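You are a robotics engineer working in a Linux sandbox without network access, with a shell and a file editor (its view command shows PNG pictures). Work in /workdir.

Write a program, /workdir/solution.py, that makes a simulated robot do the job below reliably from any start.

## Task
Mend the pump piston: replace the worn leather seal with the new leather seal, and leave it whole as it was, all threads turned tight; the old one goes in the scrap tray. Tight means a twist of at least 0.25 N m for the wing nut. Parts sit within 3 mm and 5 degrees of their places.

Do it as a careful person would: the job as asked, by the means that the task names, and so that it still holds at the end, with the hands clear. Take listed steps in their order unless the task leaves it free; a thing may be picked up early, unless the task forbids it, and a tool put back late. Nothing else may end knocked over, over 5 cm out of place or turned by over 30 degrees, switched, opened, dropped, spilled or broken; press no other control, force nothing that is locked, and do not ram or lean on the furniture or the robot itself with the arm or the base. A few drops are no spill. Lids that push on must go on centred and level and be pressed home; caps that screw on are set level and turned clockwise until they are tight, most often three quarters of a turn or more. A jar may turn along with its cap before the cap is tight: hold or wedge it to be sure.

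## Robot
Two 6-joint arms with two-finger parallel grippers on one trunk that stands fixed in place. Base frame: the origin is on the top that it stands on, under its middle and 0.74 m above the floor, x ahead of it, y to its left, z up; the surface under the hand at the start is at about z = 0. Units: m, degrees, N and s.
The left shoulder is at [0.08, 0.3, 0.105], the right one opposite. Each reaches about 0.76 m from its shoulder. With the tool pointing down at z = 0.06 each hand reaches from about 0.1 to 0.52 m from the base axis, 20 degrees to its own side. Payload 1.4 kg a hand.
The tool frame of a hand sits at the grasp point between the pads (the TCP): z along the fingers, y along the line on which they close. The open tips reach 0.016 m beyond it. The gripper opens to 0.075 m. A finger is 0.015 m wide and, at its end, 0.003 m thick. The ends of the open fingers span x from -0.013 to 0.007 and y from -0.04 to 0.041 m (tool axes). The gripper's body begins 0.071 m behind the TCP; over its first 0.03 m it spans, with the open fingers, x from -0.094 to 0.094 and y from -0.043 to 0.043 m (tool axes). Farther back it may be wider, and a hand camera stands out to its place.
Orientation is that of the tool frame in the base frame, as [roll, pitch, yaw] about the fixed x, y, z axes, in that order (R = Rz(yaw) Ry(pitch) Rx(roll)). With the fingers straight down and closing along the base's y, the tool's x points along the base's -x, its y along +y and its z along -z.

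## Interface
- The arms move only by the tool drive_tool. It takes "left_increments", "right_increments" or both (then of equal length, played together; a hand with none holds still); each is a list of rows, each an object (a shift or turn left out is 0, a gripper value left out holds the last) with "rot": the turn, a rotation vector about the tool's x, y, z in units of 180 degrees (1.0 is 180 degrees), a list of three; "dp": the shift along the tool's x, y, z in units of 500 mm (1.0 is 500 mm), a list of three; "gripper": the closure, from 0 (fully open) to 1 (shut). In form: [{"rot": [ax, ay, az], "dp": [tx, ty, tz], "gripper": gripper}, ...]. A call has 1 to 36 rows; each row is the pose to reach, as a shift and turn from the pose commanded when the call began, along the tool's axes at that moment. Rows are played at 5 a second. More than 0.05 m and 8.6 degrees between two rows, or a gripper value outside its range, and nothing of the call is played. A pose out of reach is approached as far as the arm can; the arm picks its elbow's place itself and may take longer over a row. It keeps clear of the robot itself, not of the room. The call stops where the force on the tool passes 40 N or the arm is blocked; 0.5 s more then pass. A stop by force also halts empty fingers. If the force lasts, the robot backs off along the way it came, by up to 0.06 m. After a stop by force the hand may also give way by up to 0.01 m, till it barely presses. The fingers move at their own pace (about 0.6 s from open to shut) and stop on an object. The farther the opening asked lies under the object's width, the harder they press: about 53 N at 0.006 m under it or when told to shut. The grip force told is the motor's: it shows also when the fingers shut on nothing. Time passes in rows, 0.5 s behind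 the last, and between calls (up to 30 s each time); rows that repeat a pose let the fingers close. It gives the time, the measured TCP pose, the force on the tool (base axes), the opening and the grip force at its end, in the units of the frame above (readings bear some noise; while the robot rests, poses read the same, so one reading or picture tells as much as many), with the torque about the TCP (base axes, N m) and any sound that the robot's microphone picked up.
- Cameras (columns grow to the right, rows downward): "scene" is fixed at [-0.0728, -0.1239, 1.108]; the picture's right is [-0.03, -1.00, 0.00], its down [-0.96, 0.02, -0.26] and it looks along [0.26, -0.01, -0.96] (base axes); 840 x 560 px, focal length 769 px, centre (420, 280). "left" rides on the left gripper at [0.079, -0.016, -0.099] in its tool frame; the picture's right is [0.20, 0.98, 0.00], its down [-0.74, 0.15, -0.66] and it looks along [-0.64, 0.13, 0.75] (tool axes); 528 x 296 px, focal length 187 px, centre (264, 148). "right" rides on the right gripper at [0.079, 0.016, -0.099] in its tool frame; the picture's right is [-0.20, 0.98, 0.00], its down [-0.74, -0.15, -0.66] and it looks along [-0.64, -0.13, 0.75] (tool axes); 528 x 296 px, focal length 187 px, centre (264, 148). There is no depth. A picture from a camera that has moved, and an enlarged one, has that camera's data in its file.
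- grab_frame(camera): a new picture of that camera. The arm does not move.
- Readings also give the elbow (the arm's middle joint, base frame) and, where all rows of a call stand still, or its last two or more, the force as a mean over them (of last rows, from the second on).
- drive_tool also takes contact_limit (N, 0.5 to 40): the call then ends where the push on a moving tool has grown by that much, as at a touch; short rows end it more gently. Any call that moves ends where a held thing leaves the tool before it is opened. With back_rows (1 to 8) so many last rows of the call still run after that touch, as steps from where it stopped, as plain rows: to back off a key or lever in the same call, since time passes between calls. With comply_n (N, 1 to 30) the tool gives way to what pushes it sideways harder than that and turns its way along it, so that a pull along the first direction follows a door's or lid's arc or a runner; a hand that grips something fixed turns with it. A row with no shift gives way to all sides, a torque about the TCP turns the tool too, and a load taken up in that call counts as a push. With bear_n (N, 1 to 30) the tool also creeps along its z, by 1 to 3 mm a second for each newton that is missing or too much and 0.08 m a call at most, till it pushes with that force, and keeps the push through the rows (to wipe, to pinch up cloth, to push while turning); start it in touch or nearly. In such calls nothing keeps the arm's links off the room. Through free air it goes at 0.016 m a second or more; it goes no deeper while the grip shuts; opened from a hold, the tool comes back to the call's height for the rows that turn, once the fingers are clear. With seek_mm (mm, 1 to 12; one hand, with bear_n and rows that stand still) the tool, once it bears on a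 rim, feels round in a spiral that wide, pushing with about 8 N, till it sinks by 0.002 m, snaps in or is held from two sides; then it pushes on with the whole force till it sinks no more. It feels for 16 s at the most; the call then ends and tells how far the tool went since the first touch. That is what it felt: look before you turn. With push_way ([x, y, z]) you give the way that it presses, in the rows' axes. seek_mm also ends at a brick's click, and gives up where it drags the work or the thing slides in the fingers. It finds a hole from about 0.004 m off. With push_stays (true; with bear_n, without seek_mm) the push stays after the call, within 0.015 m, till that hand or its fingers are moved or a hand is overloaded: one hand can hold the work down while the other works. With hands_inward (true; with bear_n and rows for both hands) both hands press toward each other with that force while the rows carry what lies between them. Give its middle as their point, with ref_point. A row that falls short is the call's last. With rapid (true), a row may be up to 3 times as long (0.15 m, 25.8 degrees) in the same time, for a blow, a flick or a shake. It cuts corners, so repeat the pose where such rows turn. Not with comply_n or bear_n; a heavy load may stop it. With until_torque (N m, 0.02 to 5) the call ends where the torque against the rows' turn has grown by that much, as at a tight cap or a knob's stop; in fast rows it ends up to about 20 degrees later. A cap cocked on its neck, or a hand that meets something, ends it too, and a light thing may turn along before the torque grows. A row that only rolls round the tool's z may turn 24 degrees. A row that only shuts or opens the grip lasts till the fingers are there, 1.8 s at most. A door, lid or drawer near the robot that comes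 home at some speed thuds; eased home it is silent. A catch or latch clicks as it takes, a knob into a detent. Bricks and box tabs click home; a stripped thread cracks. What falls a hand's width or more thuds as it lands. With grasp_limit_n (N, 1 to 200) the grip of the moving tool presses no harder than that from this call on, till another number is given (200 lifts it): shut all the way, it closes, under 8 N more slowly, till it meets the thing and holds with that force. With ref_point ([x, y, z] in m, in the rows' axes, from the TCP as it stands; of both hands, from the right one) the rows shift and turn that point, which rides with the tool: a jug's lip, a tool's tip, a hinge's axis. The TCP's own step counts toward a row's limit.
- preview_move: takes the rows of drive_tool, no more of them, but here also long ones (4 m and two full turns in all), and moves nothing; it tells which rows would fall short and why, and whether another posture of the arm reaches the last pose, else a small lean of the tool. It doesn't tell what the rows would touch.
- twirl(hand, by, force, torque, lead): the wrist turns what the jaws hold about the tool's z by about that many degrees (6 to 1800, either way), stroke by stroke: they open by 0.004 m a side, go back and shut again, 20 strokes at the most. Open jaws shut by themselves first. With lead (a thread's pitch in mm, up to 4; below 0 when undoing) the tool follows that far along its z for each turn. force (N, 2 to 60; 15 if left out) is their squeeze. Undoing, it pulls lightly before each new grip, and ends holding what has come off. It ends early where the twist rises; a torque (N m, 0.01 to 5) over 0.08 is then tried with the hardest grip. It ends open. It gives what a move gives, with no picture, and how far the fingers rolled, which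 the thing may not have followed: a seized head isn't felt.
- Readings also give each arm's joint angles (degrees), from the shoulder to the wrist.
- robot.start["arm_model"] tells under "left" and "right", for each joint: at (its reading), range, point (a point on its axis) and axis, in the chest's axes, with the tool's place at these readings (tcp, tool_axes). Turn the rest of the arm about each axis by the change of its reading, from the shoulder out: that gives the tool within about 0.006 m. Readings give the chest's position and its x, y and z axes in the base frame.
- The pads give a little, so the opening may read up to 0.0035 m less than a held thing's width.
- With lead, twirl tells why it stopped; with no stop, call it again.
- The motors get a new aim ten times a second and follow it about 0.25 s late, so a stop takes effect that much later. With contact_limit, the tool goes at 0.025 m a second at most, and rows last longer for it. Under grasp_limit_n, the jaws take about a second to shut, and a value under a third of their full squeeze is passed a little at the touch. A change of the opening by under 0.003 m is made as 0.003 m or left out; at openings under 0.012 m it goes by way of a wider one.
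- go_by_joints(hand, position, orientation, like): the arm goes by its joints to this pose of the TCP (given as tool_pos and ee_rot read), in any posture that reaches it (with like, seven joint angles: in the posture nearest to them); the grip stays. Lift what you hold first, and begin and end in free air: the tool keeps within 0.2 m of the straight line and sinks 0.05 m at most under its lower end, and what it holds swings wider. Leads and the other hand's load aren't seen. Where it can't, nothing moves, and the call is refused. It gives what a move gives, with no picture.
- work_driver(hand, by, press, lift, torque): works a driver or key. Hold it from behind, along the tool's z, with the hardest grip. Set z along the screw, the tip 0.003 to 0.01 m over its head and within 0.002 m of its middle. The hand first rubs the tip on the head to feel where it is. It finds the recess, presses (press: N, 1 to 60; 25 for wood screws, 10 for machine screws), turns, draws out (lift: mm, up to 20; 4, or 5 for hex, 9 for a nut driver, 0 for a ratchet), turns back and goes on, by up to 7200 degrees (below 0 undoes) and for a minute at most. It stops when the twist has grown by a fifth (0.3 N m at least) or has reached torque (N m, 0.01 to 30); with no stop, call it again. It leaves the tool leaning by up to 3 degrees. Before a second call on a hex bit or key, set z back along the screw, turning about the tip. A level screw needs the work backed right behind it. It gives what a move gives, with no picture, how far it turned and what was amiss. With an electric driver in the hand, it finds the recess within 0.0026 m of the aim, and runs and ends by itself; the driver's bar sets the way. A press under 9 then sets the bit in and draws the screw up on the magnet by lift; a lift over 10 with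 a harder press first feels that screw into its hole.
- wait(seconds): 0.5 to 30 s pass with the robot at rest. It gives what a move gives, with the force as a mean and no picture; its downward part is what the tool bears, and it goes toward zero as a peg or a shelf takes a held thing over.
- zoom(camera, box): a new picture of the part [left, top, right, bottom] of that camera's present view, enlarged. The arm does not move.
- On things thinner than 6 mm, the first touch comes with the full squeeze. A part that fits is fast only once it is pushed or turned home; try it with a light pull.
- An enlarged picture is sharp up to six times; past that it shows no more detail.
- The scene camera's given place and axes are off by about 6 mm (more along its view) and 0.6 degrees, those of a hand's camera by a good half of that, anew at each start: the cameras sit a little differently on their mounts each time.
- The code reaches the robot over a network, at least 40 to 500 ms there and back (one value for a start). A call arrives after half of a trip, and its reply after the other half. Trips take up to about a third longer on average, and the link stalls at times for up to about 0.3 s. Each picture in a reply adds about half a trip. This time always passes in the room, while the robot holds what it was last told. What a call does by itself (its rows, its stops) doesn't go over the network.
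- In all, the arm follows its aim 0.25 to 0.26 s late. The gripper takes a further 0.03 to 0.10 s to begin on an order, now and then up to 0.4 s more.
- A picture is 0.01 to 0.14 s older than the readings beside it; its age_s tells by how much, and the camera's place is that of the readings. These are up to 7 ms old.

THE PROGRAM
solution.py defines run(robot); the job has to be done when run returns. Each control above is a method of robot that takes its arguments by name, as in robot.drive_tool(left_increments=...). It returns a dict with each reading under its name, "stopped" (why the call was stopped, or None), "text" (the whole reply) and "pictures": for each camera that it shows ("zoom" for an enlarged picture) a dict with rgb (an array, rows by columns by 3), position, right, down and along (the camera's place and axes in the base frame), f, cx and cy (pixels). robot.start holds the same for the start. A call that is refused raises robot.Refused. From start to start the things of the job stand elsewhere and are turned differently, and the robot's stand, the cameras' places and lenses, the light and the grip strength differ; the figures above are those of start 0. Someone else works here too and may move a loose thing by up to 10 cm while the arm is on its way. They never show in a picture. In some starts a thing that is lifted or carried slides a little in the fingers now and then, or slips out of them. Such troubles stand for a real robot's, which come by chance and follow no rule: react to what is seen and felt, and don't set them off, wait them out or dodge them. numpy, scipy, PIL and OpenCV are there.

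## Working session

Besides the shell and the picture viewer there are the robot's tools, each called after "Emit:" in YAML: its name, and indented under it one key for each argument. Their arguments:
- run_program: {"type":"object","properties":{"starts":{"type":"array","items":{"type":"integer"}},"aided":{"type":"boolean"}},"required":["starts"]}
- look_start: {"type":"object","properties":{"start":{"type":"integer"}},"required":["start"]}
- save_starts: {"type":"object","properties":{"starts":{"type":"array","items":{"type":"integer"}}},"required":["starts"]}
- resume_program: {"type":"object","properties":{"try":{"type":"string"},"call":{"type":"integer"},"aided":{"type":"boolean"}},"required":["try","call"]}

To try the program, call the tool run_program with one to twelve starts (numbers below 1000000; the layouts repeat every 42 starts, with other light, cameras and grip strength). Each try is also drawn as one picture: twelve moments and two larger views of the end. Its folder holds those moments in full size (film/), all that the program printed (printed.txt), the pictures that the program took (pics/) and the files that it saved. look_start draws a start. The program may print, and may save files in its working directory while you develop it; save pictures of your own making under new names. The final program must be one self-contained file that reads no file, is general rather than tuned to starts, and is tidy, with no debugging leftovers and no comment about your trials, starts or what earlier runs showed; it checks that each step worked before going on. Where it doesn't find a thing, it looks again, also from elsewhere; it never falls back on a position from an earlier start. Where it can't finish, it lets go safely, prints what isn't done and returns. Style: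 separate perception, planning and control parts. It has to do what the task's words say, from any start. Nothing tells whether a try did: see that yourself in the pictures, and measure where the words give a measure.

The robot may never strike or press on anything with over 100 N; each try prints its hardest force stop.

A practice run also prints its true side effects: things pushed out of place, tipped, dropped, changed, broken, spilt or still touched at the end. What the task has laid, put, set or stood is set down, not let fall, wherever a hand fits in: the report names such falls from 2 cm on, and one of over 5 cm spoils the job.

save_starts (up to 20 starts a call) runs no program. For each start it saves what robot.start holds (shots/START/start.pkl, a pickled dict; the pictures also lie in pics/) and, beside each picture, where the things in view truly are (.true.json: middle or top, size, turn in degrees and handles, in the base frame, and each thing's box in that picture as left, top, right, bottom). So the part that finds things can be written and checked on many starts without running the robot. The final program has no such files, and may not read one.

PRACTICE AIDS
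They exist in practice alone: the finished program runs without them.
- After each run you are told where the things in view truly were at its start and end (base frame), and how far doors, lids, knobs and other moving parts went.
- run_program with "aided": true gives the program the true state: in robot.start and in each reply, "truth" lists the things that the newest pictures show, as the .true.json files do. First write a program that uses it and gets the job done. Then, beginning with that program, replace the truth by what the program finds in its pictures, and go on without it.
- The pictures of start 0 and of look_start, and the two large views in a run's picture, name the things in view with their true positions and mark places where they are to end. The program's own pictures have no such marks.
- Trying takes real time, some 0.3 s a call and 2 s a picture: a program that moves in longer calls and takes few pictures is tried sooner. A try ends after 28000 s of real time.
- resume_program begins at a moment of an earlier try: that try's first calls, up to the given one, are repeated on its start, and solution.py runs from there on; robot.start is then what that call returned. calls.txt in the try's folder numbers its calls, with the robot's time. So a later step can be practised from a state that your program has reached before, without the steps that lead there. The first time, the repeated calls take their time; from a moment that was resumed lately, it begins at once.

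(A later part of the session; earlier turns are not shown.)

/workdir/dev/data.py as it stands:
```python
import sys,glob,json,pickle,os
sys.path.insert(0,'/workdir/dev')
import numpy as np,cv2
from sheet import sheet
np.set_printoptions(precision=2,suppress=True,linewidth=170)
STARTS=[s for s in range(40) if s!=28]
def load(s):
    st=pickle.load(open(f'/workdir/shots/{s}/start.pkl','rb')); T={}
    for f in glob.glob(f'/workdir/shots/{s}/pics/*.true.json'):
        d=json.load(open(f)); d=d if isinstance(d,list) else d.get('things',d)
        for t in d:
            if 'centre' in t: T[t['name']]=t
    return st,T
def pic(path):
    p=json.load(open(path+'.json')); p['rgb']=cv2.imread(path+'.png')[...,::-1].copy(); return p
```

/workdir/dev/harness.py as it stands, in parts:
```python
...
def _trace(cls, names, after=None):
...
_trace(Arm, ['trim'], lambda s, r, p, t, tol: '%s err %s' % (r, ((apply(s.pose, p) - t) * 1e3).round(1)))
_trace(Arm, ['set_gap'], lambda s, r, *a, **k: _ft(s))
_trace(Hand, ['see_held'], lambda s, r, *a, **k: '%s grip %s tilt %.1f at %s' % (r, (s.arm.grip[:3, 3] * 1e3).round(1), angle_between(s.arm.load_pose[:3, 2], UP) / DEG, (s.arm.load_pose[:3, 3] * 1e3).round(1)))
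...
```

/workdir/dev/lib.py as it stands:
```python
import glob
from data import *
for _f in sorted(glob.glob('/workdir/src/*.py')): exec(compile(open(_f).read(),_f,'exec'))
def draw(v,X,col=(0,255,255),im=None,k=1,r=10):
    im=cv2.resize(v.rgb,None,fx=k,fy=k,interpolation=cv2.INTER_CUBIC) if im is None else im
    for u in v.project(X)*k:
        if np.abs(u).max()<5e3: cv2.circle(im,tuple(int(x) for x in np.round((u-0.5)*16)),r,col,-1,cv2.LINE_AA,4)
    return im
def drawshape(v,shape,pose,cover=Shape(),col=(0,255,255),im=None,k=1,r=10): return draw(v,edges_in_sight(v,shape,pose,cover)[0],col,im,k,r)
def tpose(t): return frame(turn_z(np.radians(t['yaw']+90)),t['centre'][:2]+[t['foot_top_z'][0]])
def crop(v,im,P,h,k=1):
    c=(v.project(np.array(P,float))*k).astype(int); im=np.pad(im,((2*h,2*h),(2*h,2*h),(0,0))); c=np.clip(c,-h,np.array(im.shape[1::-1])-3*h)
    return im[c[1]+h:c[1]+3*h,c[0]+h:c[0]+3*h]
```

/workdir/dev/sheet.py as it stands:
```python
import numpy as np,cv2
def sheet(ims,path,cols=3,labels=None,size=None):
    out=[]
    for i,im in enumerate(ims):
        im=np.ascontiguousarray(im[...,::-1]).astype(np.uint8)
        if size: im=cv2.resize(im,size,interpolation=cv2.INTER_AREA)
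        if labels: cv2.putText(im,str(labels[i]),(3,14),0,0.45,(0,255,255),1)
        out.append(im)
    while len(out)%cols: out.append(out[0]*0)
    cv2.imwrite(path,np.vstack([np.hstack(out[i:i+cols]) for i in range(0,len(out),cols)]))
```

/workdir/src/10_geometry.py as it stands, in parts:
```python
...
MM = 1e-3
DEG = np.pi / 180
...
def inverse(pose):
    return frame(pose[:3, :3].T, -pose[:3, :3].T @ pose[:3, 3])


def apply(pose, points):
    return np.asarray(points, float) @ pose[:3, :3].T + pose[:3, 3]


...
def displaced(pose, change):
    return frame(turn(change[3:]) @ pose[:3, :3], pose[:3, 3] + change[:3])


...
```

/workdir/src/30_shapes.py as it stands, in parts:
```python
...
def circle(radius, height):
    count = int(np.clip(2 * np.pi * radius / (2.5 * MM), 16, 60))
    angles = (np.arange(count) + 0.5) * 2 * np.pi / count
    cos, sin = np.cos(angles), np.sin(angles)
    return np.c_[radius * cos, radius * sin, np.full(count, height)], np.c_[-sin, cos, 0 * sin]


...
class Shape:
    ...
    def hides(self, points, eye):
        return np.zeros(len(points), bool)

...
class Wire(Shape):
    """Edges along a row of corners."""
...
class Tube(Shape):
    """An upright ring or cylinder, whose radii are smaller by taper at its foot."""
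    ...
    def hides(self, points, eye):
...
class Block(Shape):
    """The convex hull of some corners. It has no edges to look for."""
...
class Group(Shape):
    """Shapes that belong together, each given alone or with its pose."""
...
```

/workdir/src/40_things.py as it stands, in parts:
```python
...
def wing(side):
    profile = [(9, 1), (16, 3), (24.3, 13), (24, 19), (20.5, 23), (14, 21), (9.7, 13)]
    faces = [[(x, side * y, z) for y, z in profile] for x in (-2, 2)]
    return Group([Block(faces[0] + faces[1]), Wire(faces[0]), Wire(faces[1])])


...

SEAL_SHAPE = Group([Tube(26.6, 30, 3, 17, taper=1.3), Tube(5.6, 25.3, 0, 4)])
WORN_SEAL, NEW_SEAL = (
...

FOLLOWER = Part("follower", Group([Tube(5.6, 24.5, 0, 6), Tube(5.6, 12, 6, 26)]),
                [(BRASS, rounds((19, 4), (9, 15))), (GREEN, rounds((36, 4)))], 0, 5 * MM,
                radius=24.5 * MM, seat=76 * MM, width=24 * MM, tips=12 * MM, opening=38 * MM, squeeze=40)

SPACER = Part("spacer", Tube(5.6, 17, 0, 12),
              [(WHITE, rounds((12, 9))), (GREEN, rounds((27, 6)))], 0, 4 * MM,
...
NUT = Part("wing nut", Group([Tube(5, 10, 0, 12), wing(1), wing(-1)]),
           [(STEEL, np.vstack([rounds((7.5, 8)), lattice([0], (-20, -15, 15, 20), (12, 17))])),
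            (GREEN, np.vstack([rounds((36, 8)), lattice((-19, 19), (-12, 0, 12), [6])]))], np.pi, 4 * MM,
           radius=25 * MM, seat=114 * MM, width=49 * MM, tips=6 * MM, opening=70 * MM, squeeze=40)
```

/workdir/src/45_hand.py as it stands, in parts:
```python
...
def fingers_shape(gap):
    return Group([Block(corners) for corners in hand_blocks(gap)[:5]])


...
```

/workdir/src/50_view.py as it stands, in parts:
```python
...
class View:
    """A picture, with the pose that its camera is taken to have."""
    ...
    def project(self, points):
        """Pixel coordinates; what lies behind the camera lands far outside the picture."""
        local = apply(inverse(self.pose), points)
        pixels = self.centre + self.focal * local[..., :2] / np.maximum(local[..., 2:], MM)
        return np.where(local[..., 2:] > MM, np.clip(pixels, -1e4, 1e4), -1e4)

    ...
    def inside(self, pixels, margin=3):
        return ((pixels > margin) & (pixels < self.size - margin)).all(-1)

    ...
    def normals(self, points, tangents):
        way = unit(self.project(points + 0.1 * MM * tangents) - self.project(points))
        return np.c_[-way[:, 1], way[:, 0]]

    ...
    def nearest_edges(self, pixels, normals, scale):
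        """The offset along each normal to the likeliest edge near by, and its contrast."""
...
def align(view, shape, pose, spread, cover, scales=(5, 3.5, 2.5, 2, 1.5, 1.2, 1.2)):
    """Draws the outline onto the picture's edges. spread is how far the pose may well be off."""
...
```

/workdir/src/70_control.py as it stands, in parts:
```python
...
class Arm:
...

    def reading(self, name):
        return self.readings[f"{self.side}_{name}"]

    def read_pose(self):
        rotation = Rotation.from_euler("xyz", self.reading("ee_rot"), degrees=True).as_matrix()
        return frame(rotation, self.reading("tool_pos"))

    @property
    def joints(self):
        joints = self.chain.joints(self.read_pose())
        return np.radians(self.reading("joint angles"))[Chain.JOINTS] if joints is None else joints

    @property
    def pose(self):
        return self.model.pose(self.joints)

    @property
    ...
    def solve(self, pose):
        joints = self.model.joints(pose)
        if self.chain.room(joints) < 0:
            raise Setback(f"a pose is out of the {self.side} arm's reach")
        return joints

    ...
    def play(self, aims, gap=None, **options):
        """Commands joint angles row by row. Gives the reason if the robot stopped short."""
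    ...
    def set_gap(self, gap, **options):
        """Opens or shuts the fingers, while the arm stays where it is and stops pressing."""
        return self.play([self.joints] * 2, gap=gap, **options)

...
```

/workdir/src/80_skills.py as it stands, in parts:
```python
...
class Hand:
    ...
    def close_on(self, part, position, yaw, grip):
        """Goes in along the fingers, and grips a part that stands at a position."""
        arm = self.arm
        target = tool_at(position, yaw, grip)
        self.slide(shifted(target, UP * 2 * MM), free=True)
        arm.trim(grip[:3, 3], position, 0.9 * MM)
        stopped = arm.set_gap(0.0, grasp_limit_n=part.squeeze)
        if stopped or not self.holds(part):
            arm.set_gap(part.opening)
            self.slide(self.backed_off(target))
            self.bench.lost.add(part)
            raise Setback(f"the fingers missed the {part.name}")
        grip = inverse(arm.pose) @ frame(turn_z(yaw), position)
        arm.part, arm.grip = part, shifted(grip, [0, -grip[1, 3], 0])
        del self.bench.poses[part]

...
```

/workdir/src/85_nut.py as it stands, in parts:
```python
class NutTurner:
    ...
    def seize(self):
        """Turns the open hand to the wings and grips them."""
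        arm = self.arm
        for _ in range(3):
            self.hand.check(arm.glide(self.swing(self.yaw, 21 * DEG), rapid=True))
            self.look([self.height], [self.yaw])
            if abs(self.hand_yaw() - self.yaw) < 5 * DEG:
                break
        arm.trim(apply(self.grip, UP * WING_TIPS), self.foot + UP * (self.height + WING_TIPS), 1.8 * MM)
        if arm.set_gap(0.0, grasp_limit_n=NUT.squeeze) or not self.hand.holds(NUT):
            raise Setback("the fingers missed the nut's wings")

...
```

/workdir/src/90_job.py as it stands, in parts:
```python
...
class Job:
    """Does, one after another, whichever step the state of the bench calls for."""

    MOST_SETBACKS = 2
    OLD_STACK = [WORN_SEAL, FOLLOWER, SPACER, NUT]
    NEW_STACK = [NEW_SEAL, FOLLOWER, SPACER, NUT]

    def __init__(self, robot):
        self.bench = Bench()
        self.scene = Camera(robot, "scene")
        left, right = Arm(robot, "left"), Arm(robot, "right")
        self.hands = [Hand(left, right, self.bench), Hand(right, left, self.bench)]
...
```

```bash
cd /workdir && grep -v "match stack\|trim True" runs/014_start8/log.txt | sed -n '/unscrew/,$p' | cut -c1-170 | grep -v "glide r n9\|match nut" | head -170
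```

```text
 47.7 #18    unscrew
 47.7 #18      approach
 50.5 #19        glide r n4 err [ 0.5  0.  -0.5] q [-0.2  0.2 -0.1 -0.  -0.2  0.1] at [ 304. -181.  195.] F[ 1. -1. -0.] Tz -0.01 gap 75.1/0
 52.9 #20        glide r n5 err [-1.5 -0.5  0.8] q [-0.1 -0.2  0.   0.3 -0.2  0.1] at [ 310. -177.  142.] F[2. 0. 3.] Tz 0.07 gap 75.1/0
 52.9 #21        look foot [ 312.3 -176.1   -0.5] height 114.25 yaw -26.0 hand -0.1
 55.5 #22      glide r n2 err [-1.3  1.   0. ] q [ 0.2  0.1 -0.1  0.2 -0.3 -0.5] at [ 310. -175.  136.] F[1. 1. 0.] Tz 0.04 gap 75.1/0
 55.5 #23      look foot [ 312.8 -176.9   -0.3] height 114.35 yaw -24.9 hand -25.3
 58.5 #25      set_gap F[0. 2. 1.] Tz 0.01 gap 48.8/11
 63.8 #26      glide r n20 err [ 0.5 -0.6  0.4] q [-0.1 -0.1  0.  -0.1  0.2  0.3] at [ 314. -178.  137.] F[1. 0. 1.] Tz -0.06 gap 48.5/38
 65.0 #27      set_gap F[ 1. -0.  0.] Tz -0.03 gap 75.1/0
 68.0 #29      look foot [ 313.  -176.4   -0.4] height 115.66 yaw -92.0 hand -89.2
 69.9 #30      set_gap F[1. 0. 1.] Tz 0.02 gap 48.8/9
 74.0 #32      set_gap F[-0.  0.  0.] Tz 0.00 gap 75.1/0
 77.0 #34      look foot [ 312.9 -176.3   -0.5] height 115.87 yaw -92.8 hand -93.1
 79.1 #35      set_gap F[0. 1. 1.] Tz 0.02 gap 48.5/37
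 83.3 #37      set_gap F[ 0.  0. -0.] Tz 0.04 gap 75.1/0
 86.3 #39      look foot [ 313.2 -176.4   -0.2] height 116.29 yaw -91.9 hand -90.4
 88.2 #40      set_gap F[0. 0. 2.] Tz -0.01 gap 48.5/38
 92.3 #42      set_gap F[1. 1. 1.] Tz -0.01 gap 75.1/0
 95.4 #44      look foot [ 313.2 -176.3   -0.2] height 117.22 yaw -93.0 hand -91.9
 98.3 #46      set_gap F[0. 1. 0.] Tz -0.05 gap 49.6/0
 98.3 #46    SETBACK in unscrew the fingers missed the nut's wings
 98.3 #46  recover
 98.3 #46    retreat
101.1 #48      set_gap F[-1. -0.  1.] Tz 0.00 gap 73.3/0
102.9 #49      glide r n3 err [-0.8 -0.4  1.1] q [-0.  -0.3  0.1  0.1 -0.   0.5] at [ 310. -172.  171.] F[-4. -2. -4.] Tz -0.07 gap 73.3/0
102.9 #49  put_aside wing nut
102.9 #49    stow
102.9 #49    unscrew
102.9 #49      approach
107.0 #50        glide r n13 err [ 0.9 -0.3 -1.3] q [-0.   0.2  0.1 -0.1  0.2  0.2] at [ 304. -181.  198.] F[-1.  0. -1.] Tz -0.07 gap 73.3/0
109.1 #51        glide r n5 err [-1.6 -1.4  0.8] q [-0.1 -0.3  0.1  0.4  0.   0.3] at [ 310. -178.  146.] F[-1. -1. -1.] Tz -0.03 gap 73.3/0
109.1 #52        look foot [ 312.6 -176.4   -0.2] height 115.97 yaw -93.2 hand -0.4
112.4 #53      glide r n5 err [-1.  -1.2  0.5] q [-0.1 -0.2  0.1  0.1  0.1 -0.9] at [ 311. -177.  139.] F[-1.  0.  0.] Tz 0.06 gap 73.3/0
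112.4 #54      look foot [ 313.1 -176.6    0.1] height 116.25 yaw -92.8 hand -92.4
115.7 #56      set_gap F[-0.  1.  2.] Tz -0.02 gap 48.5/39
123.1 #57      glide r n31 err [-0.3 -0.5  0.4] q [-0.2 -0.1  0.   0.  -0.2  0.4] at [ 313. -178.  139.] F[-2.  0. -0.] Tz -0.08 gap 48.5/39
124.3 #58      set_gap F[-0.  0.  0.] Tz 0.00 gap 75.1/0
127.3 #60      look foot [ 313.2 -176.4   -0.3] height 117.46 yaw -91.6 hand -90.4
129.2 #61      set_gap F[0. 0. 2.] Tz 0.02 gap 48.5/37
133.4 #63      set_gap F[-0.  0.  1.] Tz 0.02 gap 75.1/0
136.3 #65      look foot [ 313.2 -176.6   -0.5] height 118.85 yaw -92.2 hand -91.7
138.2 #66      set_gap F[-0.  0. -0.] Tz 0.00 gap 48.8/11
142.4 #68      set_gap F[0. 0. 0.] Tz 0.00 gap 75.1/0
145.4 #70      look foot [ 313.3 -176.6   -0.2] height 118.82 yaw -92.0 hand -91.0
147.2 #71      set_gap F[-1. -0.  0.] Tz -0.01 gap 48.8/11
151.4 #73      set_gap F[ 0. -0.  0.] Tz 0.06 gap 74.4/0
154.5 #75      look foot [ 313.1 -176.5   -0.1] height 119.08 yaw -92.4 hand -91.3
156.2 #76      set_gap F[-1.  2.  0.] Tz 0.00 gap 48.8/14
160.4 #78      set_gap F[-1.  0.  1.] Tz -0.01 gap 75.1/0
163.5 #80      look foot [ 312.9 -176.2   -0.2] height 119.76 yaw -92.7 hand -91.4
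165.2 #81      set_gap F[ 0.  0. -0.] Tz -0.02 gap 48.8/10
168.2 #82      lifts_off
169.8 #83        glide r n2 err [ 0.9  0.6 -5. ] q [ 0.   1.2 -0.   0.   0.  -0.1] at [ 313. -178.  145.] F[6. 2. 1.] Tz 0.00 gap 48.5/38
169.8 #83      -> False
170.9 #84      set_gap F[-0. -1. -0.] Tz -0.03 gap 74.4/0
173.9 #86      look foot [ 312.9 -176.    -0.3] height 120.46 yaw -92.3 hand -92.0
175.8 #87      set_gap F[0. 0. 0.] Tz 0.04 gap 48.8/14
178.7 #88      lifts_off
180.3 #89        glide r n2 err [ 1.2  0.5 -5. ] q [-0.   1.2 -0.1 -0.   0.   0. ] at [ 313. -178.  145.] F[6. 2. 1.] Tz 0.00 gap 48.5/38
180.3 #89      -> False
181.5 #90      set_gap F[0. 1. 1.] Tz 0.01 gap 75.1/0
184.5 #92      look foot [ 312.7 -176.    -0.4] height 121.08 yaw -91.3 hand -91.0
186.4 #93      set_gap F[ 0. -1.  0.] Tz -0.02 gap 48.5/39
189.4 #94      lifts_off
191.0 #95        glide r n2 err [ 1.1  0.4 -5. ] q [ 0.   1.3 -0.1  0.1  0.1  0. ] at [ 313. -178.  144.] F[6. 2. 0.] Tz 0.06 gap 48.5/39
191.0 #95      -> False
192.2 #96      set_gap F[ 0.  1. -0.] Tz 0.02 gap 74.7/0
195.2 #98      look foot [ 312.9 -176.    -0.4] height 121.62 yaw -91.8 hand -90.9
197.1 #99      set_gap F[2. 1. 3.] Tz -0.02 gap 48.5/38
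200.1 #100     lifts_off
202.0 #101       glide r n2 err [ 0.5  0.  -1. ] q [-0.   0.3 -0.1  0.   0.  -0.1] at [ 312. -177.  150.] F[-0.  0. -1.] Tz -0.02 gap 48.5/37
203.4 #102       glide r n1 err [-0.4 -0.8 -0.2] q [-0.  -0.4  0.4 -0.3  0.1  0. ] at [ 313. -178.  157.] F[-3. -2. -2.] Tz 0.05 gap 48.5/38
203.4 #102     -> True
203.4 #102   park right
203.4 #103     see_held True grip [ 3.2 -0.2 22. ] tilt 0.8 at [ 312.7 -177.1  134.9]
203.4 #103     set_down St[293. -36.   0.]
208.8 #104       glide r n17 err [-1.3 -1.1 -0.3] q [-0.  -0.2  0.3  0.  -0.2 -0.3] at [291. -38.  52.] F[-1. -2. -1.] Tz 0.04 gap 48.5/38
208.8 #105       see_held True grip [ 3.3 -0.2 22.1] tilt 1.7 at [291.5 -37.7  29.6]
211.5 #106       glide r n5 err [ 0.2 -1.3  4.1] q [-0.3 -0.2 -0.7  1.2 -0.   0.6] at [292. -39.  24.] F[3. 3. 4.] Tz -0.08 gap 48.5/38
211.5 #106       let_go
212.7 #107         set_gap F[1. 1. 0.] Tz -0.01 gap 70.3/0
214.9 #108         glide r n5 err [-0.1 -0.3 -1.9] q [ 0.   0.3  0.  -0.   0.1  0. ] at [286. -47.  76.] F[ 1.  1. -0.] Tz -0.01 gap 70.3/0
214.9 #108     see_on_table wing nut
214.9 #109     -> True
214.9 #109 put_aside spacer
214.9 #109   choose spacer .
214.9 #109   -> (right 0.140)
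214.9 #109   stow
214.9 #109   take spacer 0.140
221.9 #110     glide r n6 err [ 1.5  0.1 -2. ] q [-0.   0.7 -0.2  0.  -0.  -0.6] at [ 307. -180.  174.] F[3. 2. 0.] Tz 0.05 gap 53.3/0
221.9 #110     close_on spacer [ 312.9 -176.5  101.9] 0.454 [ 2.2  0.  19.4]
224.1 #111       glide r n5 err [-0.8  0.   0.2] q [-0.   0.1 -0.1  0.3 -0.   0.4] at [ 312. -177.  124.] F[2. 1. 2.] Tz 0.00 gap 53.3/0
227.6 #114       set_gap F[0. 1. 1.] Tz 0.02 gap 33.3/32
229.4 #115     glide r n3 err [-0.6 -0.6 -0.2] q [-0.1 -0.3  0.4 -0.2 -0.  -0.1] at [ 312. -176.  154.] F[-2. -2. -2.] Tz 0.00 gap 33.3/34
229.4 #115   park right
229.4 #116       match spacer pic 116 sup 0.91 seen 0.87 at [ 311.6 -176.8  134.9] d [-0.4 -0.4  0.2 -0.2  0.   0. ]
229.4 #116     see_held True grip [ 2.9 -0.2 18.9] tilt 0.1 at [ 311.6 -176.8  134.9]
229.4 #116     set_down St[193. -76.   0.]
232.9 #117       glide r n8 err [-2.1 -1.3  0.7] q [ 0.  -0.3  0.1  0.4 -0.2  0.8] at [191. -77.  50.] F[-1. -1. -0.] Tz -0.08 gap 33.3/35
232.9 #118         match spacer pic 118 sup 0.85 seen 0.87 at [190.6 -77.9  30.7] d [ 0.   0.   0.1  0.1 -0.  -0. ]
232.9 #118       see_held True grip [ 2.9 -0.2 18.9] tilt 0.4 at [190.6 -77.9  30.7]
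235.6 #119       glide r n5 err [0.4 0.5 4.3] q [ 0.1 -0.3 -0.7  1.   0.2 -0.4] at [193. -76.  21.] F[ 0. -0.  3.] Tz 0.06 gap 33.3/34
235.6 #119       let_go
236.8 #120         set_gap F[0. 1. 0.] Tz 0.02 gap 54.4/0
239.0 #121         glide r n5 err [ 0.2 -0.8  0.5] q [-0.1 -0.1 -0.   0.2 -0.  -0.2] at [189. -83.  76.] F[ 2. -1. -0.] Tz 0.04 gap 54.4/0
239.0 #121     see_on_table spacer
239.0 #122       match spacer pic 122 sup 0.94 seen 1.00 at [193.4 -75.6   1.7] d [-2.   2.5  1.7  0.2 -0.   0. ]
239.0 #122       match spacer pic 122 sup 0.12 seen 1.00 at [182.2 -72.3   1. ] d [ -1.1 -14.1   1.    0.   -0.    0. ]
239.0 #122       match spacer pic 122 sup 0.24 seen 1.00 at [197.4 -71.4   3.2] d [-10.  -13.2   3.2  -0.   -0.   -0. ]
239.0 #122     -> True
239.0 #122 put_aside follower
239.0 #122   choose follower .
239.0 #122   -> (right 0.140)
239.0 #122   stow
239.0 #122   take follower 0.140
245.4 #123     glide r n8 err [ 0.2 -0.5  1.5] q [-0.   0.1 -0.5  0.4 -0.1 -0.9] at [ 306. -181.  160.] F[2. 0. 2.] Tz 0.09 gap 37.4/0
245.4 #123     close_on follower [ 312.9 -176.5   75.9] 0.454 [ 3.4  0.  28.3]
247.6 #124       glide r n5 err [0.1 0.5 2.3] q [-0.  -0.3 -0.2  0.2 -0.   0.4] at [ 312. -176.  109.] F[0. 0. 1.] Tz -0.05 gap 37.4/0
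251.1 #127       set_gap F[-1.  1. -0.] Tz 0.00 gap 23.7/38
253.3 #128     glide r n5 err [-1.1 -0.5 -1.7] q [ 0.  -0.4  0.8 -0.5  0.   0. ] at [ 311. -177.  161.] F[-4. -2. -5.] Tz 0.01 gap 23.7/38
253.3 #128   park right
253.3 #129       match follower pic 129 sup 0.75 seen 0.86 at [ 311.5 -176.9  133.3] d [ 0.  -0.3  0.1 -0.1  0.1 -0. ]
253.3 #129     see_held True grip [ 3.3 -0.2 27.7] tilt 0.1 at [ 311.5 -176.9  133.3]
253.3 #129     set_down St[ 433. -216.    0.]
256.9 #130       glide r n5 err [-0.7 -1.  -4.2] q [-0.   0.   0.9 -0.9  0.1 -0.5] at [ 432. -217.   54.] F[-3. -0. -3.] Tz -0.01 gap 23.7/36
256.9 #131         match follower pic 131 sup 0.76 seen 0.86 at [ 431.7 -217.8   25.9] d [-0.3 -0.2  0.  -0.5  0.4 -0. ]
256.9 #131       see_held True grip [ 3.6 -0.3 27.7] tilt 0.8 at [ 431.7 -217.8   25.9]
259.3 #132       glide r n4 err [-1.6  1.3  2.4] q [ 0.2 -0.6  0.3  0.1 -0.1  0.5] at [ 431. -215.   28.] F[-2.  0. -1.] Tz -0.05 gap 23.7/37
259.3 #132       let_go
261.0 #133         set_gap F[1. 1. 0.] Tz 0.02 gap 38.5/0
263.2 #134         glide r n5 err [ 0.7  1.7 -3. ] q [ 0.3  0.5 -0.1 -0.2  0.  -0. ] at [ 425. -217.   80.] F[2. 1. 0.] Tz 0.02 gap 38.5/0
263.2 #134     see_on_table follower
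263.2 #135       match follower pic 135 sup 0.79 seen 1.00 at [ 431.5 -215.4    0.3] d [-9.7 -0.3  0.3 -0.2 -0.2 -0. ]
263.2 #135       match follower pic 135 sup 0.79 seen 1.00 at [ 431.5 -215.4    0.3] d [10.3 14.7  0.3 -0.2 -0.2 -0. ]
263.2 #135       match follower pic 135 sup 0.09 seen 1.00 at [ 426.7 -204.7    0.9] d [ 5.4 -9.6  0.9  0.1 -0.1  0. ]
263.2 #135     -> True
263.2 #135 scrap worn seal
263.2 #135   choose worn seal .
263.2 #135   -> (right 0.000)
263.2 #135   stow
263.2 #135   take worn seal 0.000
268.2 #136     glide r n3 err [-1.4  0.6  0.6] q [ 0.1 -0.6  0.5 -0.3 -0.2  0. ] at [ 312. -175.  147.] F[-1. -0. -0.] Tz 0.02 gap 74.4/0
268.2 #136     close_on worn seal [ 312.9 -176.5   71.9] 0.454 [ 1.   0.  19.7]
270.3 #137       glide r n5 err [-0.9  0.7  1.9] q [ 0.1 -0.4 -0.1  0.2 -0.2  0.2] at [ 313. -175.   96.] F[-2.  0.  1.] Tz -0.02 gap 74.4/0
272.7 #139       set_gap F[1. 0. 1.] Tz 0.03 gap 62.9/0
273.9 #140       set_gap F[ 1. -0.  0.] Tz 0.03 gap 74.7/0
276.2 #141       glide r n5 err [ 0.4  0.  -2.1] q [ 0.   0.2  0.3 -0.3  0.1  0. ] at [ 314. -176.  145.] F[1. 1. 0.] Tz -0.03 gap 74.7/0
276.2 #141     SETBACK in close_on the fingers missed the worn seal
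276.2 #141 end; real 477 cpu 29
276.2 #141 left errors [0. 0. 0. 0. 0. 0. 0. 0. 0. 0. 0. 0. 0. 0. 0.] lead [0.44 0.79 1.2  1.08 1.15 1.   0.4  0.85 0.6  1.15 1.15 1.  ] break [1.7 1.7 1.7 1.7 1.7 1.7]
276.2 #141 right errors [ 0.62 -0.14  0.05  1.19  1.09 -1.35  0.83  0.36 -0.75 -0.11  0.04 -0.47 -0.28  0.75 -0.23] lead [0.57 0.87 1.36 1.43 1.26 1.41 0.48 0.67 0.8  1.3
```

```bash
cd /workdir && python - <<'E'
import sys; sys.path.insert(0,'dev')
from sheet import sheet
import cv2,numpy as np
ims=[cv2.imread(f'runs/014_start8/fit{n:03d}.jpg')[...,::-1] for n in (103,109,129,135,60,116)]
sheet(ims,'view/a.png',2,size=(900,505))
E
```

```text
(no output)
```

View /workdir/view/a.png

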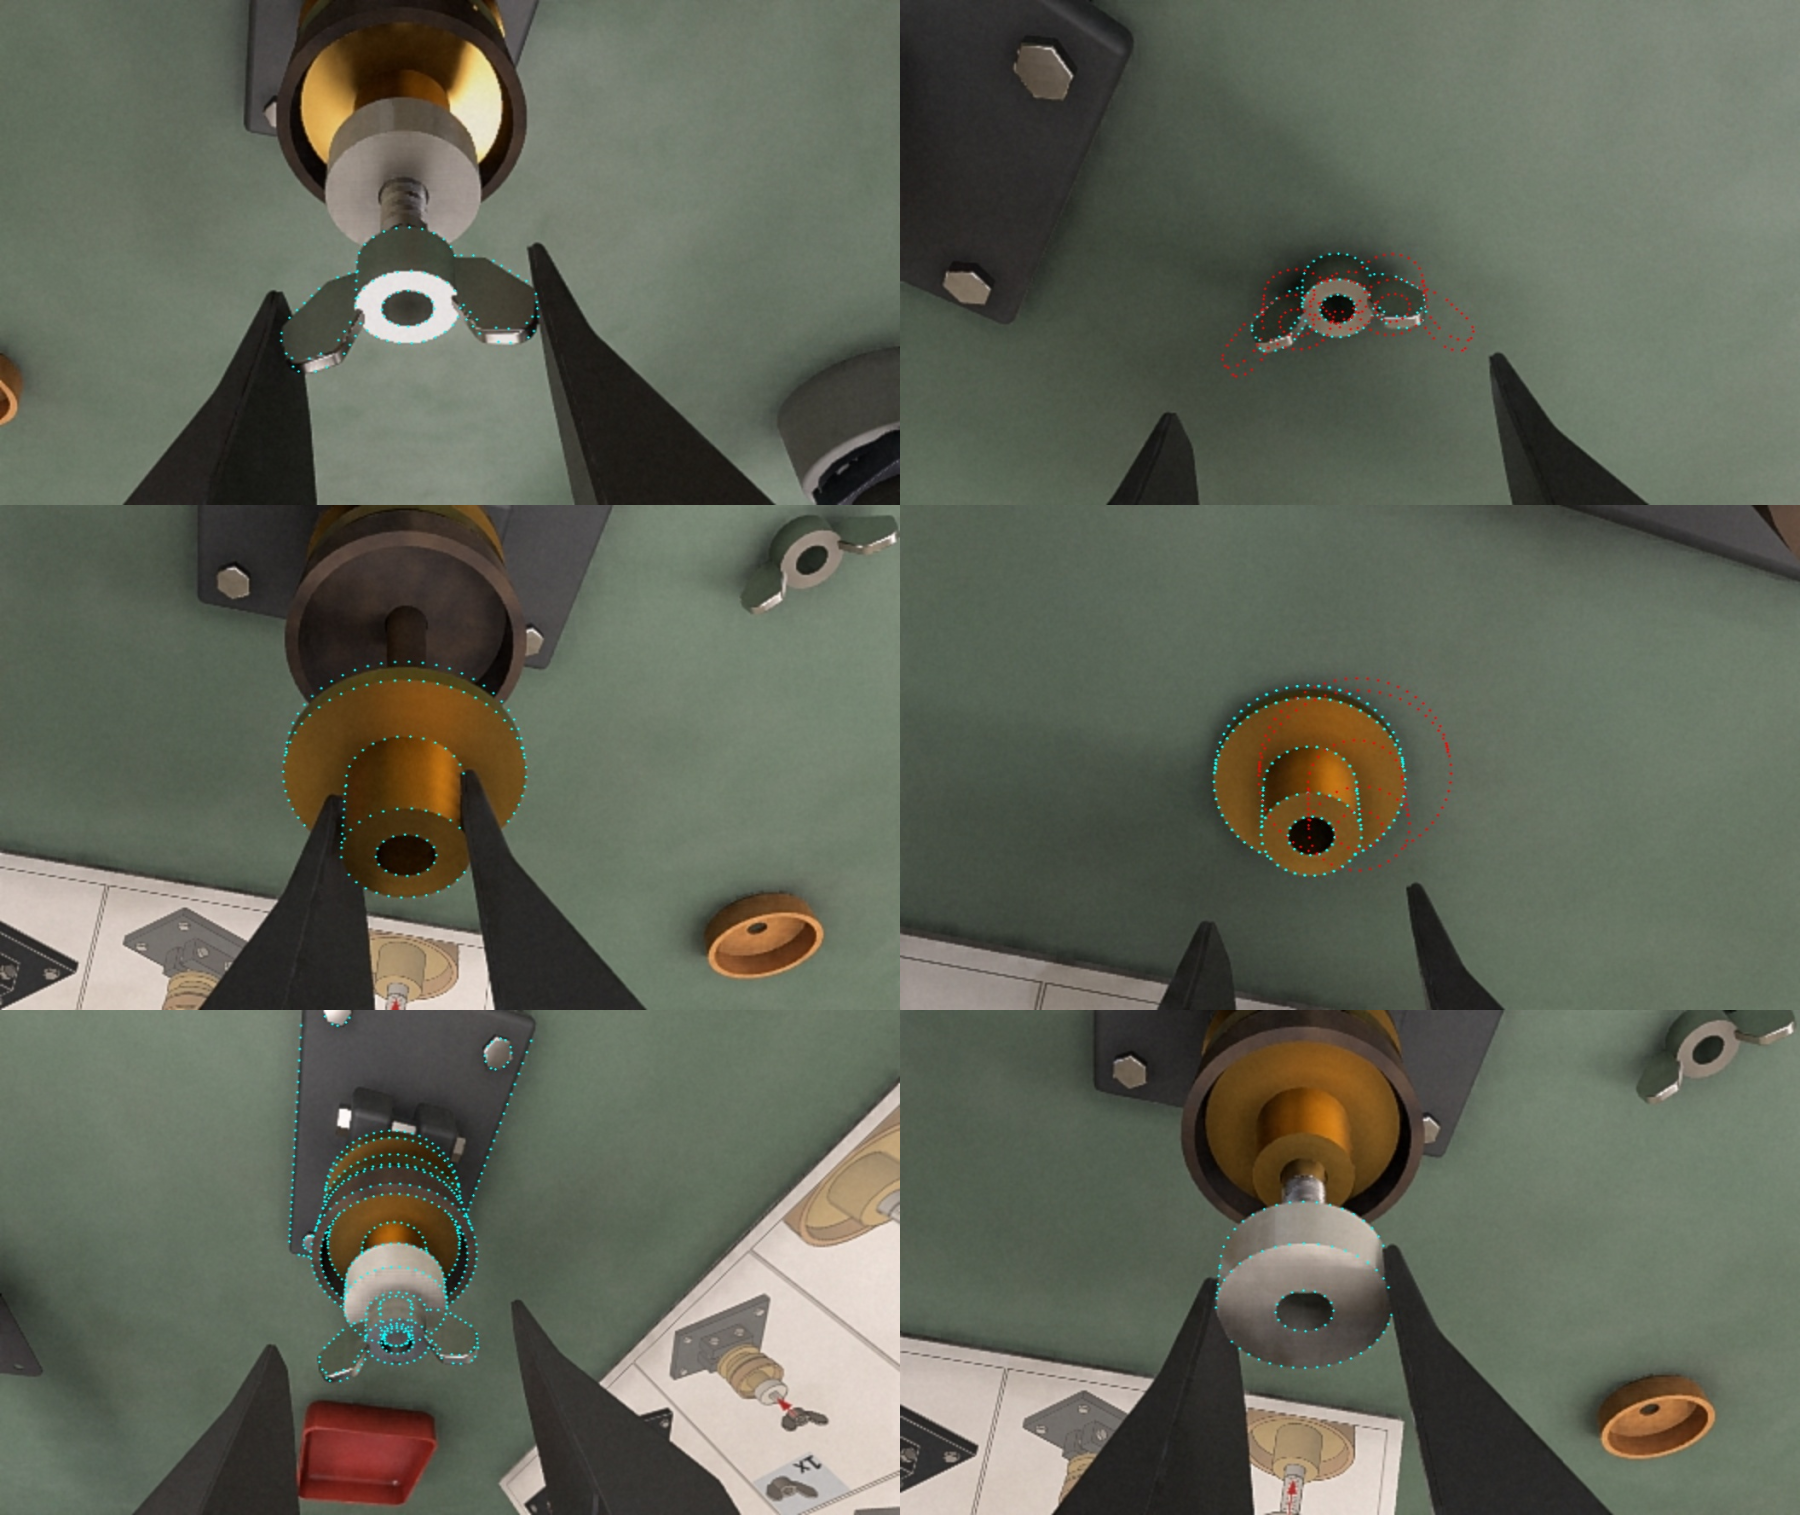

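```bash
cd /workdir && cat >> dev/lib.py <<'E'
def fitview(run,f):
    rgb=cv2.imread(f'/workdir/runs/{run}/raw{f["tag"]:03d}.png')[...,::-1].copy()
    return View(dict(rgb=rgb,f=f['f'],cx=f['c'][0],cy=f['c'][1],right=f['cam'][:3,0],down=f['cam'][:3,1],along=f['cam'][:3,2],position=f['cam'][:3,3]))
def fits(run): return pickle.load(open(f'/workdir/runs/{run}/fits.pkl','rb'))
def fcover(f): return Group([(fingers_shape(g),p) for s,p,g,*_ in f['tools']])
def refine(build,p0,cases,sig=1.0,symmetric=True,prior=1.0):
    """cases: (view,pose,cover); Gauss-Newton over shape parameters and poses"""
    p=np.array(p0,float); poses=[c[1] for c in cases]
    for scale in (3,2.5,2,2,1.5,1.5,1.2,1.2):
        H=np.eye(len(p))/prior**2; g=(np.array(p0)-p)/prior**2; sup=[]
        for i,(v,_,cover) in enumerate(cases):
            m=align(v,build(p),poses[i],np.r_[[3*MM]*3,2*DEG,2*DEG,(0.01 if symmetric else 3)*DEG],cover,(scale,scale)); poses[i]=T=m.pose; sup.append(m.support)
            eye=apply(inverse(T),v.eye)
            def pts(q): return [np.vstack(c) for c in zip(*build(q).edges(eye))]
            X,t=pts(p); ok=~build(p).hides(X,eye)&~cover.hides(apply(T,X),v.eye)&v.inside(v.project(apply(T,X)))
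            W=apply(T,X[ok]); u=v.project(W); n=v.normals(W,t[ok]@T[:3,:3].T); off,c=v.nearest_edges(u,n,scale)
            w=np.minimum(c/10,1)*(c>2)/(1+(off/(0.5*scale))**2); J=[]
            for k in range(len(p)):
                X2=pts(p+1e-4*np.eye(len(p))[k])[0]
                if len(X2)!=len(X): X2=2*X-pts(p-1e-4*np.eye(len(p))[k])[0]
                J.append(((v.project(apply(T,X2[ok]))-u)*n).sum(1)/1e-4)
            for k in range(6): J.append(((v.project(apply(displaced(T,np.eye(6)[k]*1e-6),X[ok]))-u)*n).sum(1)/1e-6)
            J=np.array(J).T; A=J.T*w@J; b=J.T*w@off; N=len(p); A[N:,N:]+=np.diag(1/np.r_[[2*MM]*3,[1*DEG]*3]**2)
            S=A[:N,N:]@np.linalg.inv(A[N:,N:]); H+=A[:N,:N]-S@A[N:,:N]; g+=b[:N]-S@b[N:]
        p=p+np.linalg.solve(H,g)
    print(p,'sd',np.sqrt(np.diag(np.linalg.inv(H))),'support',np.array(sup)); return p,poses
E
cat > dev/t.py <<'E'
from lib import *
run='014_start8'; F=fits(run)
def cases(name,tags=None):
    best={}
    for f in F:
        if f['name']==name and f['support']>0.55 and (tags is None or f['tag'] in tags) and f['support']>best.get(f['tag'],{'support':0})['support']: best[f['tag']]=f
    return [(fitview(run,f),f['pose'],fcover(f)) for f in best.values()]
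class Ring(Shape):
    def __init__(s,r,z): s.c=circle(r*MM,z*MM)
    def edges(s,eye): return [s.c]
c=cases('follower')
b=lambda p: Group([Tube(0,p[0],0,p[1],taper=p[6]),Tube(p[3],p[4],p[2],p[5])])
p,poses=refine(b,[24.5,4.5,6,5.6,12,26,0],c,prior=1.5)
ims=[drawshape(v,b(p),T,cv,k=2) for (v,_,cv),T in zip(c,poses)]
c=cases('spacer'); refine(lambda p: Tube(p[0],17,0,p[1]),[5.6,12],c)
c=cases('nut',(103,105,109))
def nut(p):
    prof=p[3:].reshape(-1,2); out=[Tube(p[0],10,0,p[1])]
    for side in (1,-1):
        faces=[[(x,side*y,z) for y,z in prof] for x in (-p[2],p[2])]
        out.append(Group([Block(faces[0]+faces[1]),Wire(faces[0]),Wire(faces[1])]))
    return Group(out)
p,poses=refine(nut,np.r_[5,12,2,np.ravel([(9, 1), (16, 3), (24.3, 13), (24, 19), (20.5, 23), (14, 21), (9.7, 13)])],c,symmetric=False)
ims=ims[:1]+ims[-1:]+[drawshape(v,nut(p),T,cv,k=2) for (v,_,cv),T in zip(c,poses)][:2]
sheet([i[100:520,250:750] for i in ims],'view/a.png',2,size=(850,714))
E
python dev/t.py
```

```text
[24.99  4.34  4.36  5.56 12.22 24.76  0.11] sd [0.17 0.22 0.26 0.07 0.1  0.24 0.1 ] support [0.93 0.92 0.92]
[ 5.42 12.07] sd [0.07 0.18] support [0.92 0.86 0.95]
[ 4.93 11.81  1.88  8.91  1.31 15.84  3.26 24.13 13.34 23.97 19.24 21.13 22.97 13.42 21.41  9.39 13.15] sd [0.07 0.18 0.08 0.97 0.52 0.51 0.54 0.29 0.46 0.31 0.57 0.33 0.32 0.31 0.34 0.49 0.91] support [0.88 0.88 0.84]
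```

View /workdir/view/a.png

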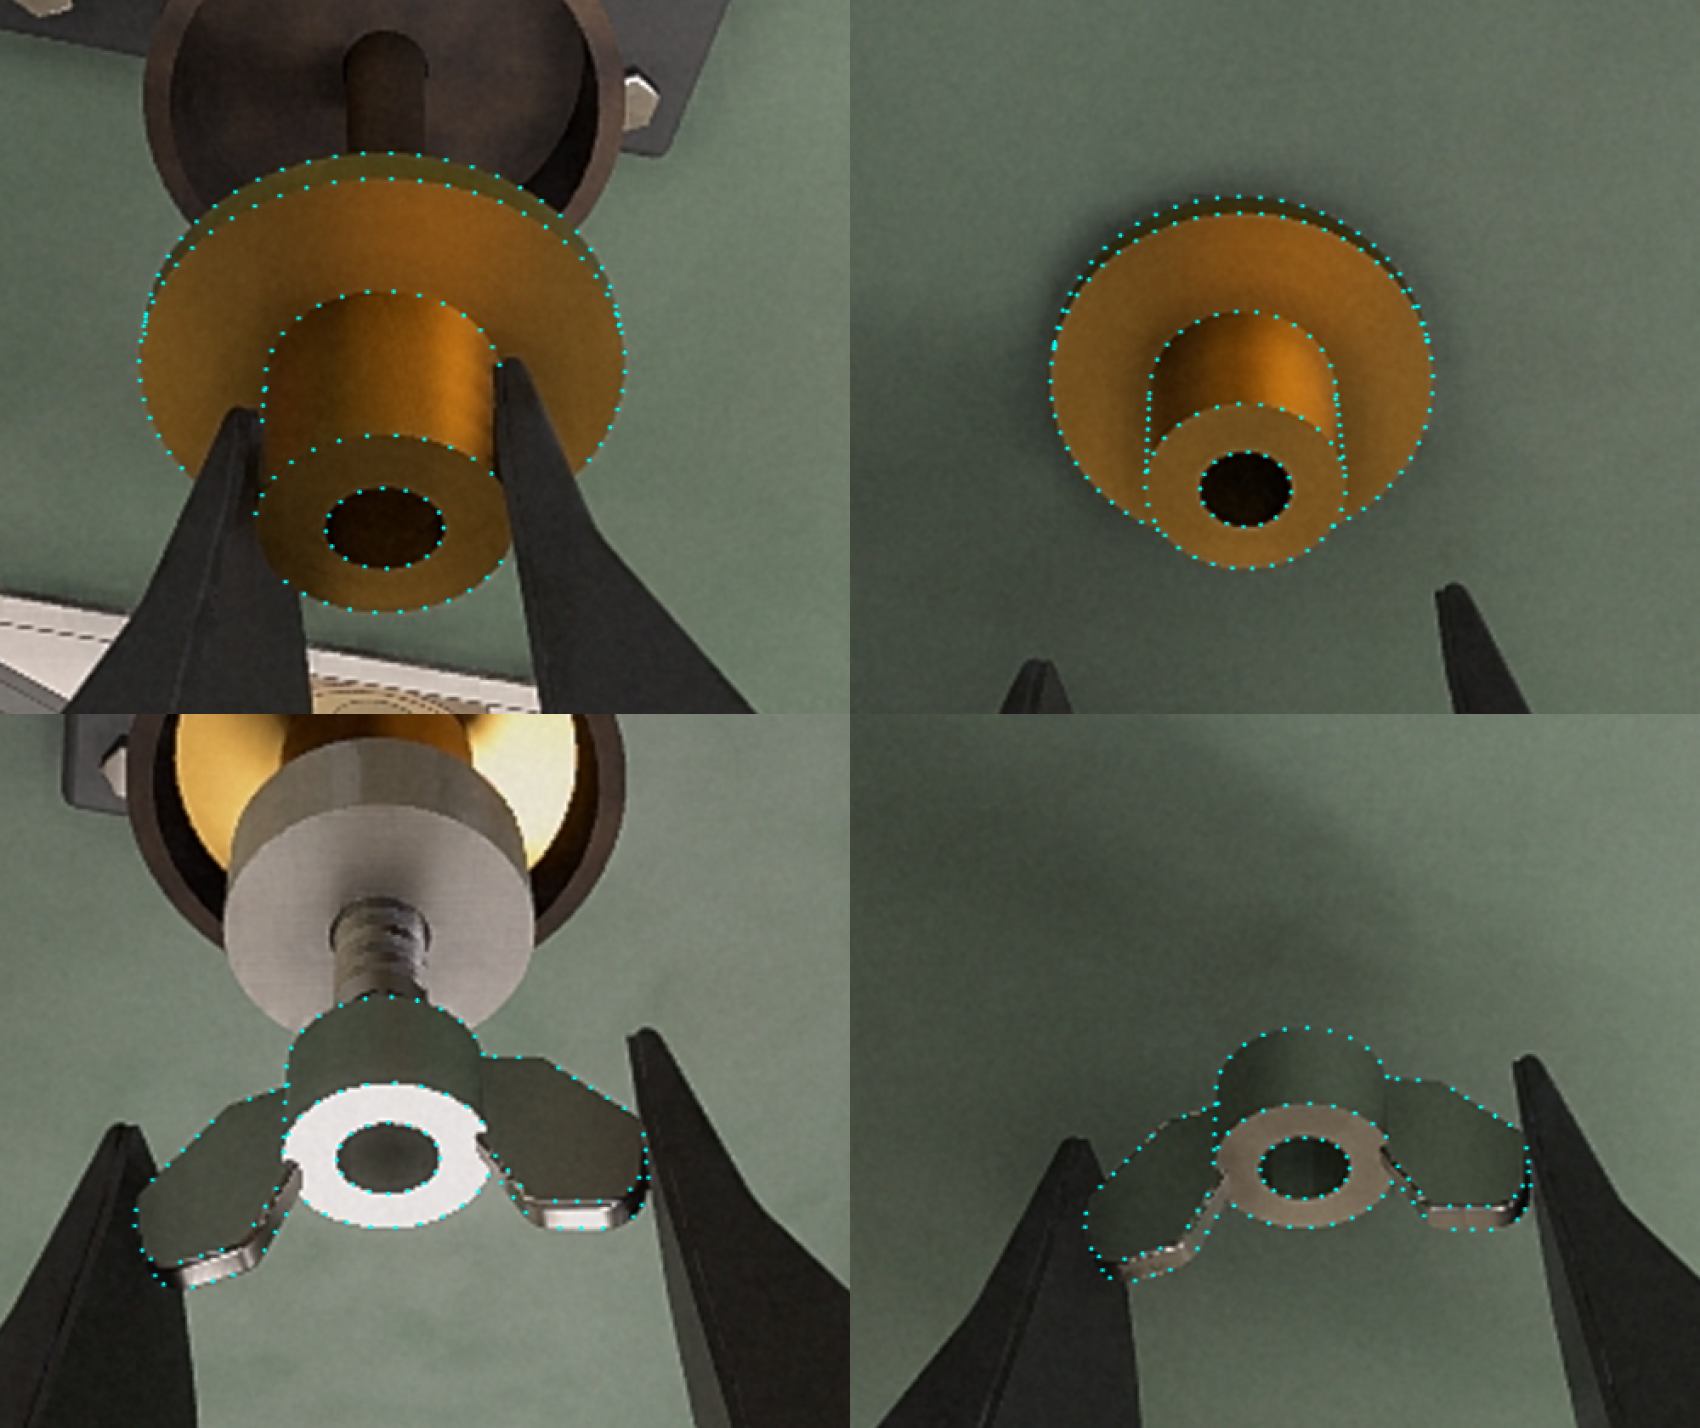

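```bash
cd /workdir && python - <<'E'
p='src/40_things.py'; s=open(p).read()
s=s.replace("profile = [(9, 1), (16, 3), (24.3, 13), (24, 19), (20.5, 23), (14, 21), (9.7, 13)]","profile = [(9, 1.3), (15.9, 3.3), (24.2, 13.3), (24, 19.2), (21.1, 23), (13.4, 21.4), (9.4, 13.2)]")
s=s.replace("for x in (-2, 2)]","for x in (-1.9, 1.9)]")
s=s.replace("Group([Tube(5.6, 24.5, 0, 6), Tube(5.6, 12, 6, 26)])","Group([Tube(5.5, 25, 1.1, 5.5), Tube(5.5, 12.2, 5.5, 26)])")
s=s.replace("radius=24.5 * MM","radius=25 * MM").replace("Tube(5.6, 17, 0, 12)","Tube(5.5, 17, 0, 12)").replace("Tube(5.6, 25.3, 0, 4)","Tube(5.5, 25.3, 0, 4)")
open(p,'w').write(s)
p='src/70_control.py'; s=open(p).read()
s=s.replace('''    @property
    def load_pose''','''    def shut(self, squeeze):
        """Closes the fingers and waits until they press with about that force."""
        stopped = self.play([self.joints] * 5, gap=0.0, grasp_limit_n=squeeze)
        for _ in range(4):
            if stopped or self.reading("grasp_force") > 0.5 * squeeze:
                break
            stopped = self.play([self.command], gap=0.0)
        return stopped

    @property
    def load_pose''')
open(p,'w').write(s)
p='src/80_skills.py'; s=open(p).read()
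s=s.replace("arm.set_gap(0.0, grasp_limit_n=part.squeeze)","arm.shut(part.squeeze)")
open(p,'w').write(s)
p='src/85_nut.py'; s=open(p).read()
s=s.replace("arm.set_gap(0.0, grasp_limit_n=NUT.squeeze)","arm.shut(NUT.squeeze)")
open(p,'w').write(s)
p='dev/harness.py'; s=open(p).read()
s=s.replace("_trace(Arm, ['set_gap']","_trace(Arm, ['set_gap', 'shut']")
open(p,'w').write(s)
E
sed -i 's/MOST_SETBACKS = 2/MOST_SETBACKS = 3/' src/90_job.py; ./build.sh dev/harness.py
```

```text
1940 solution.py
```

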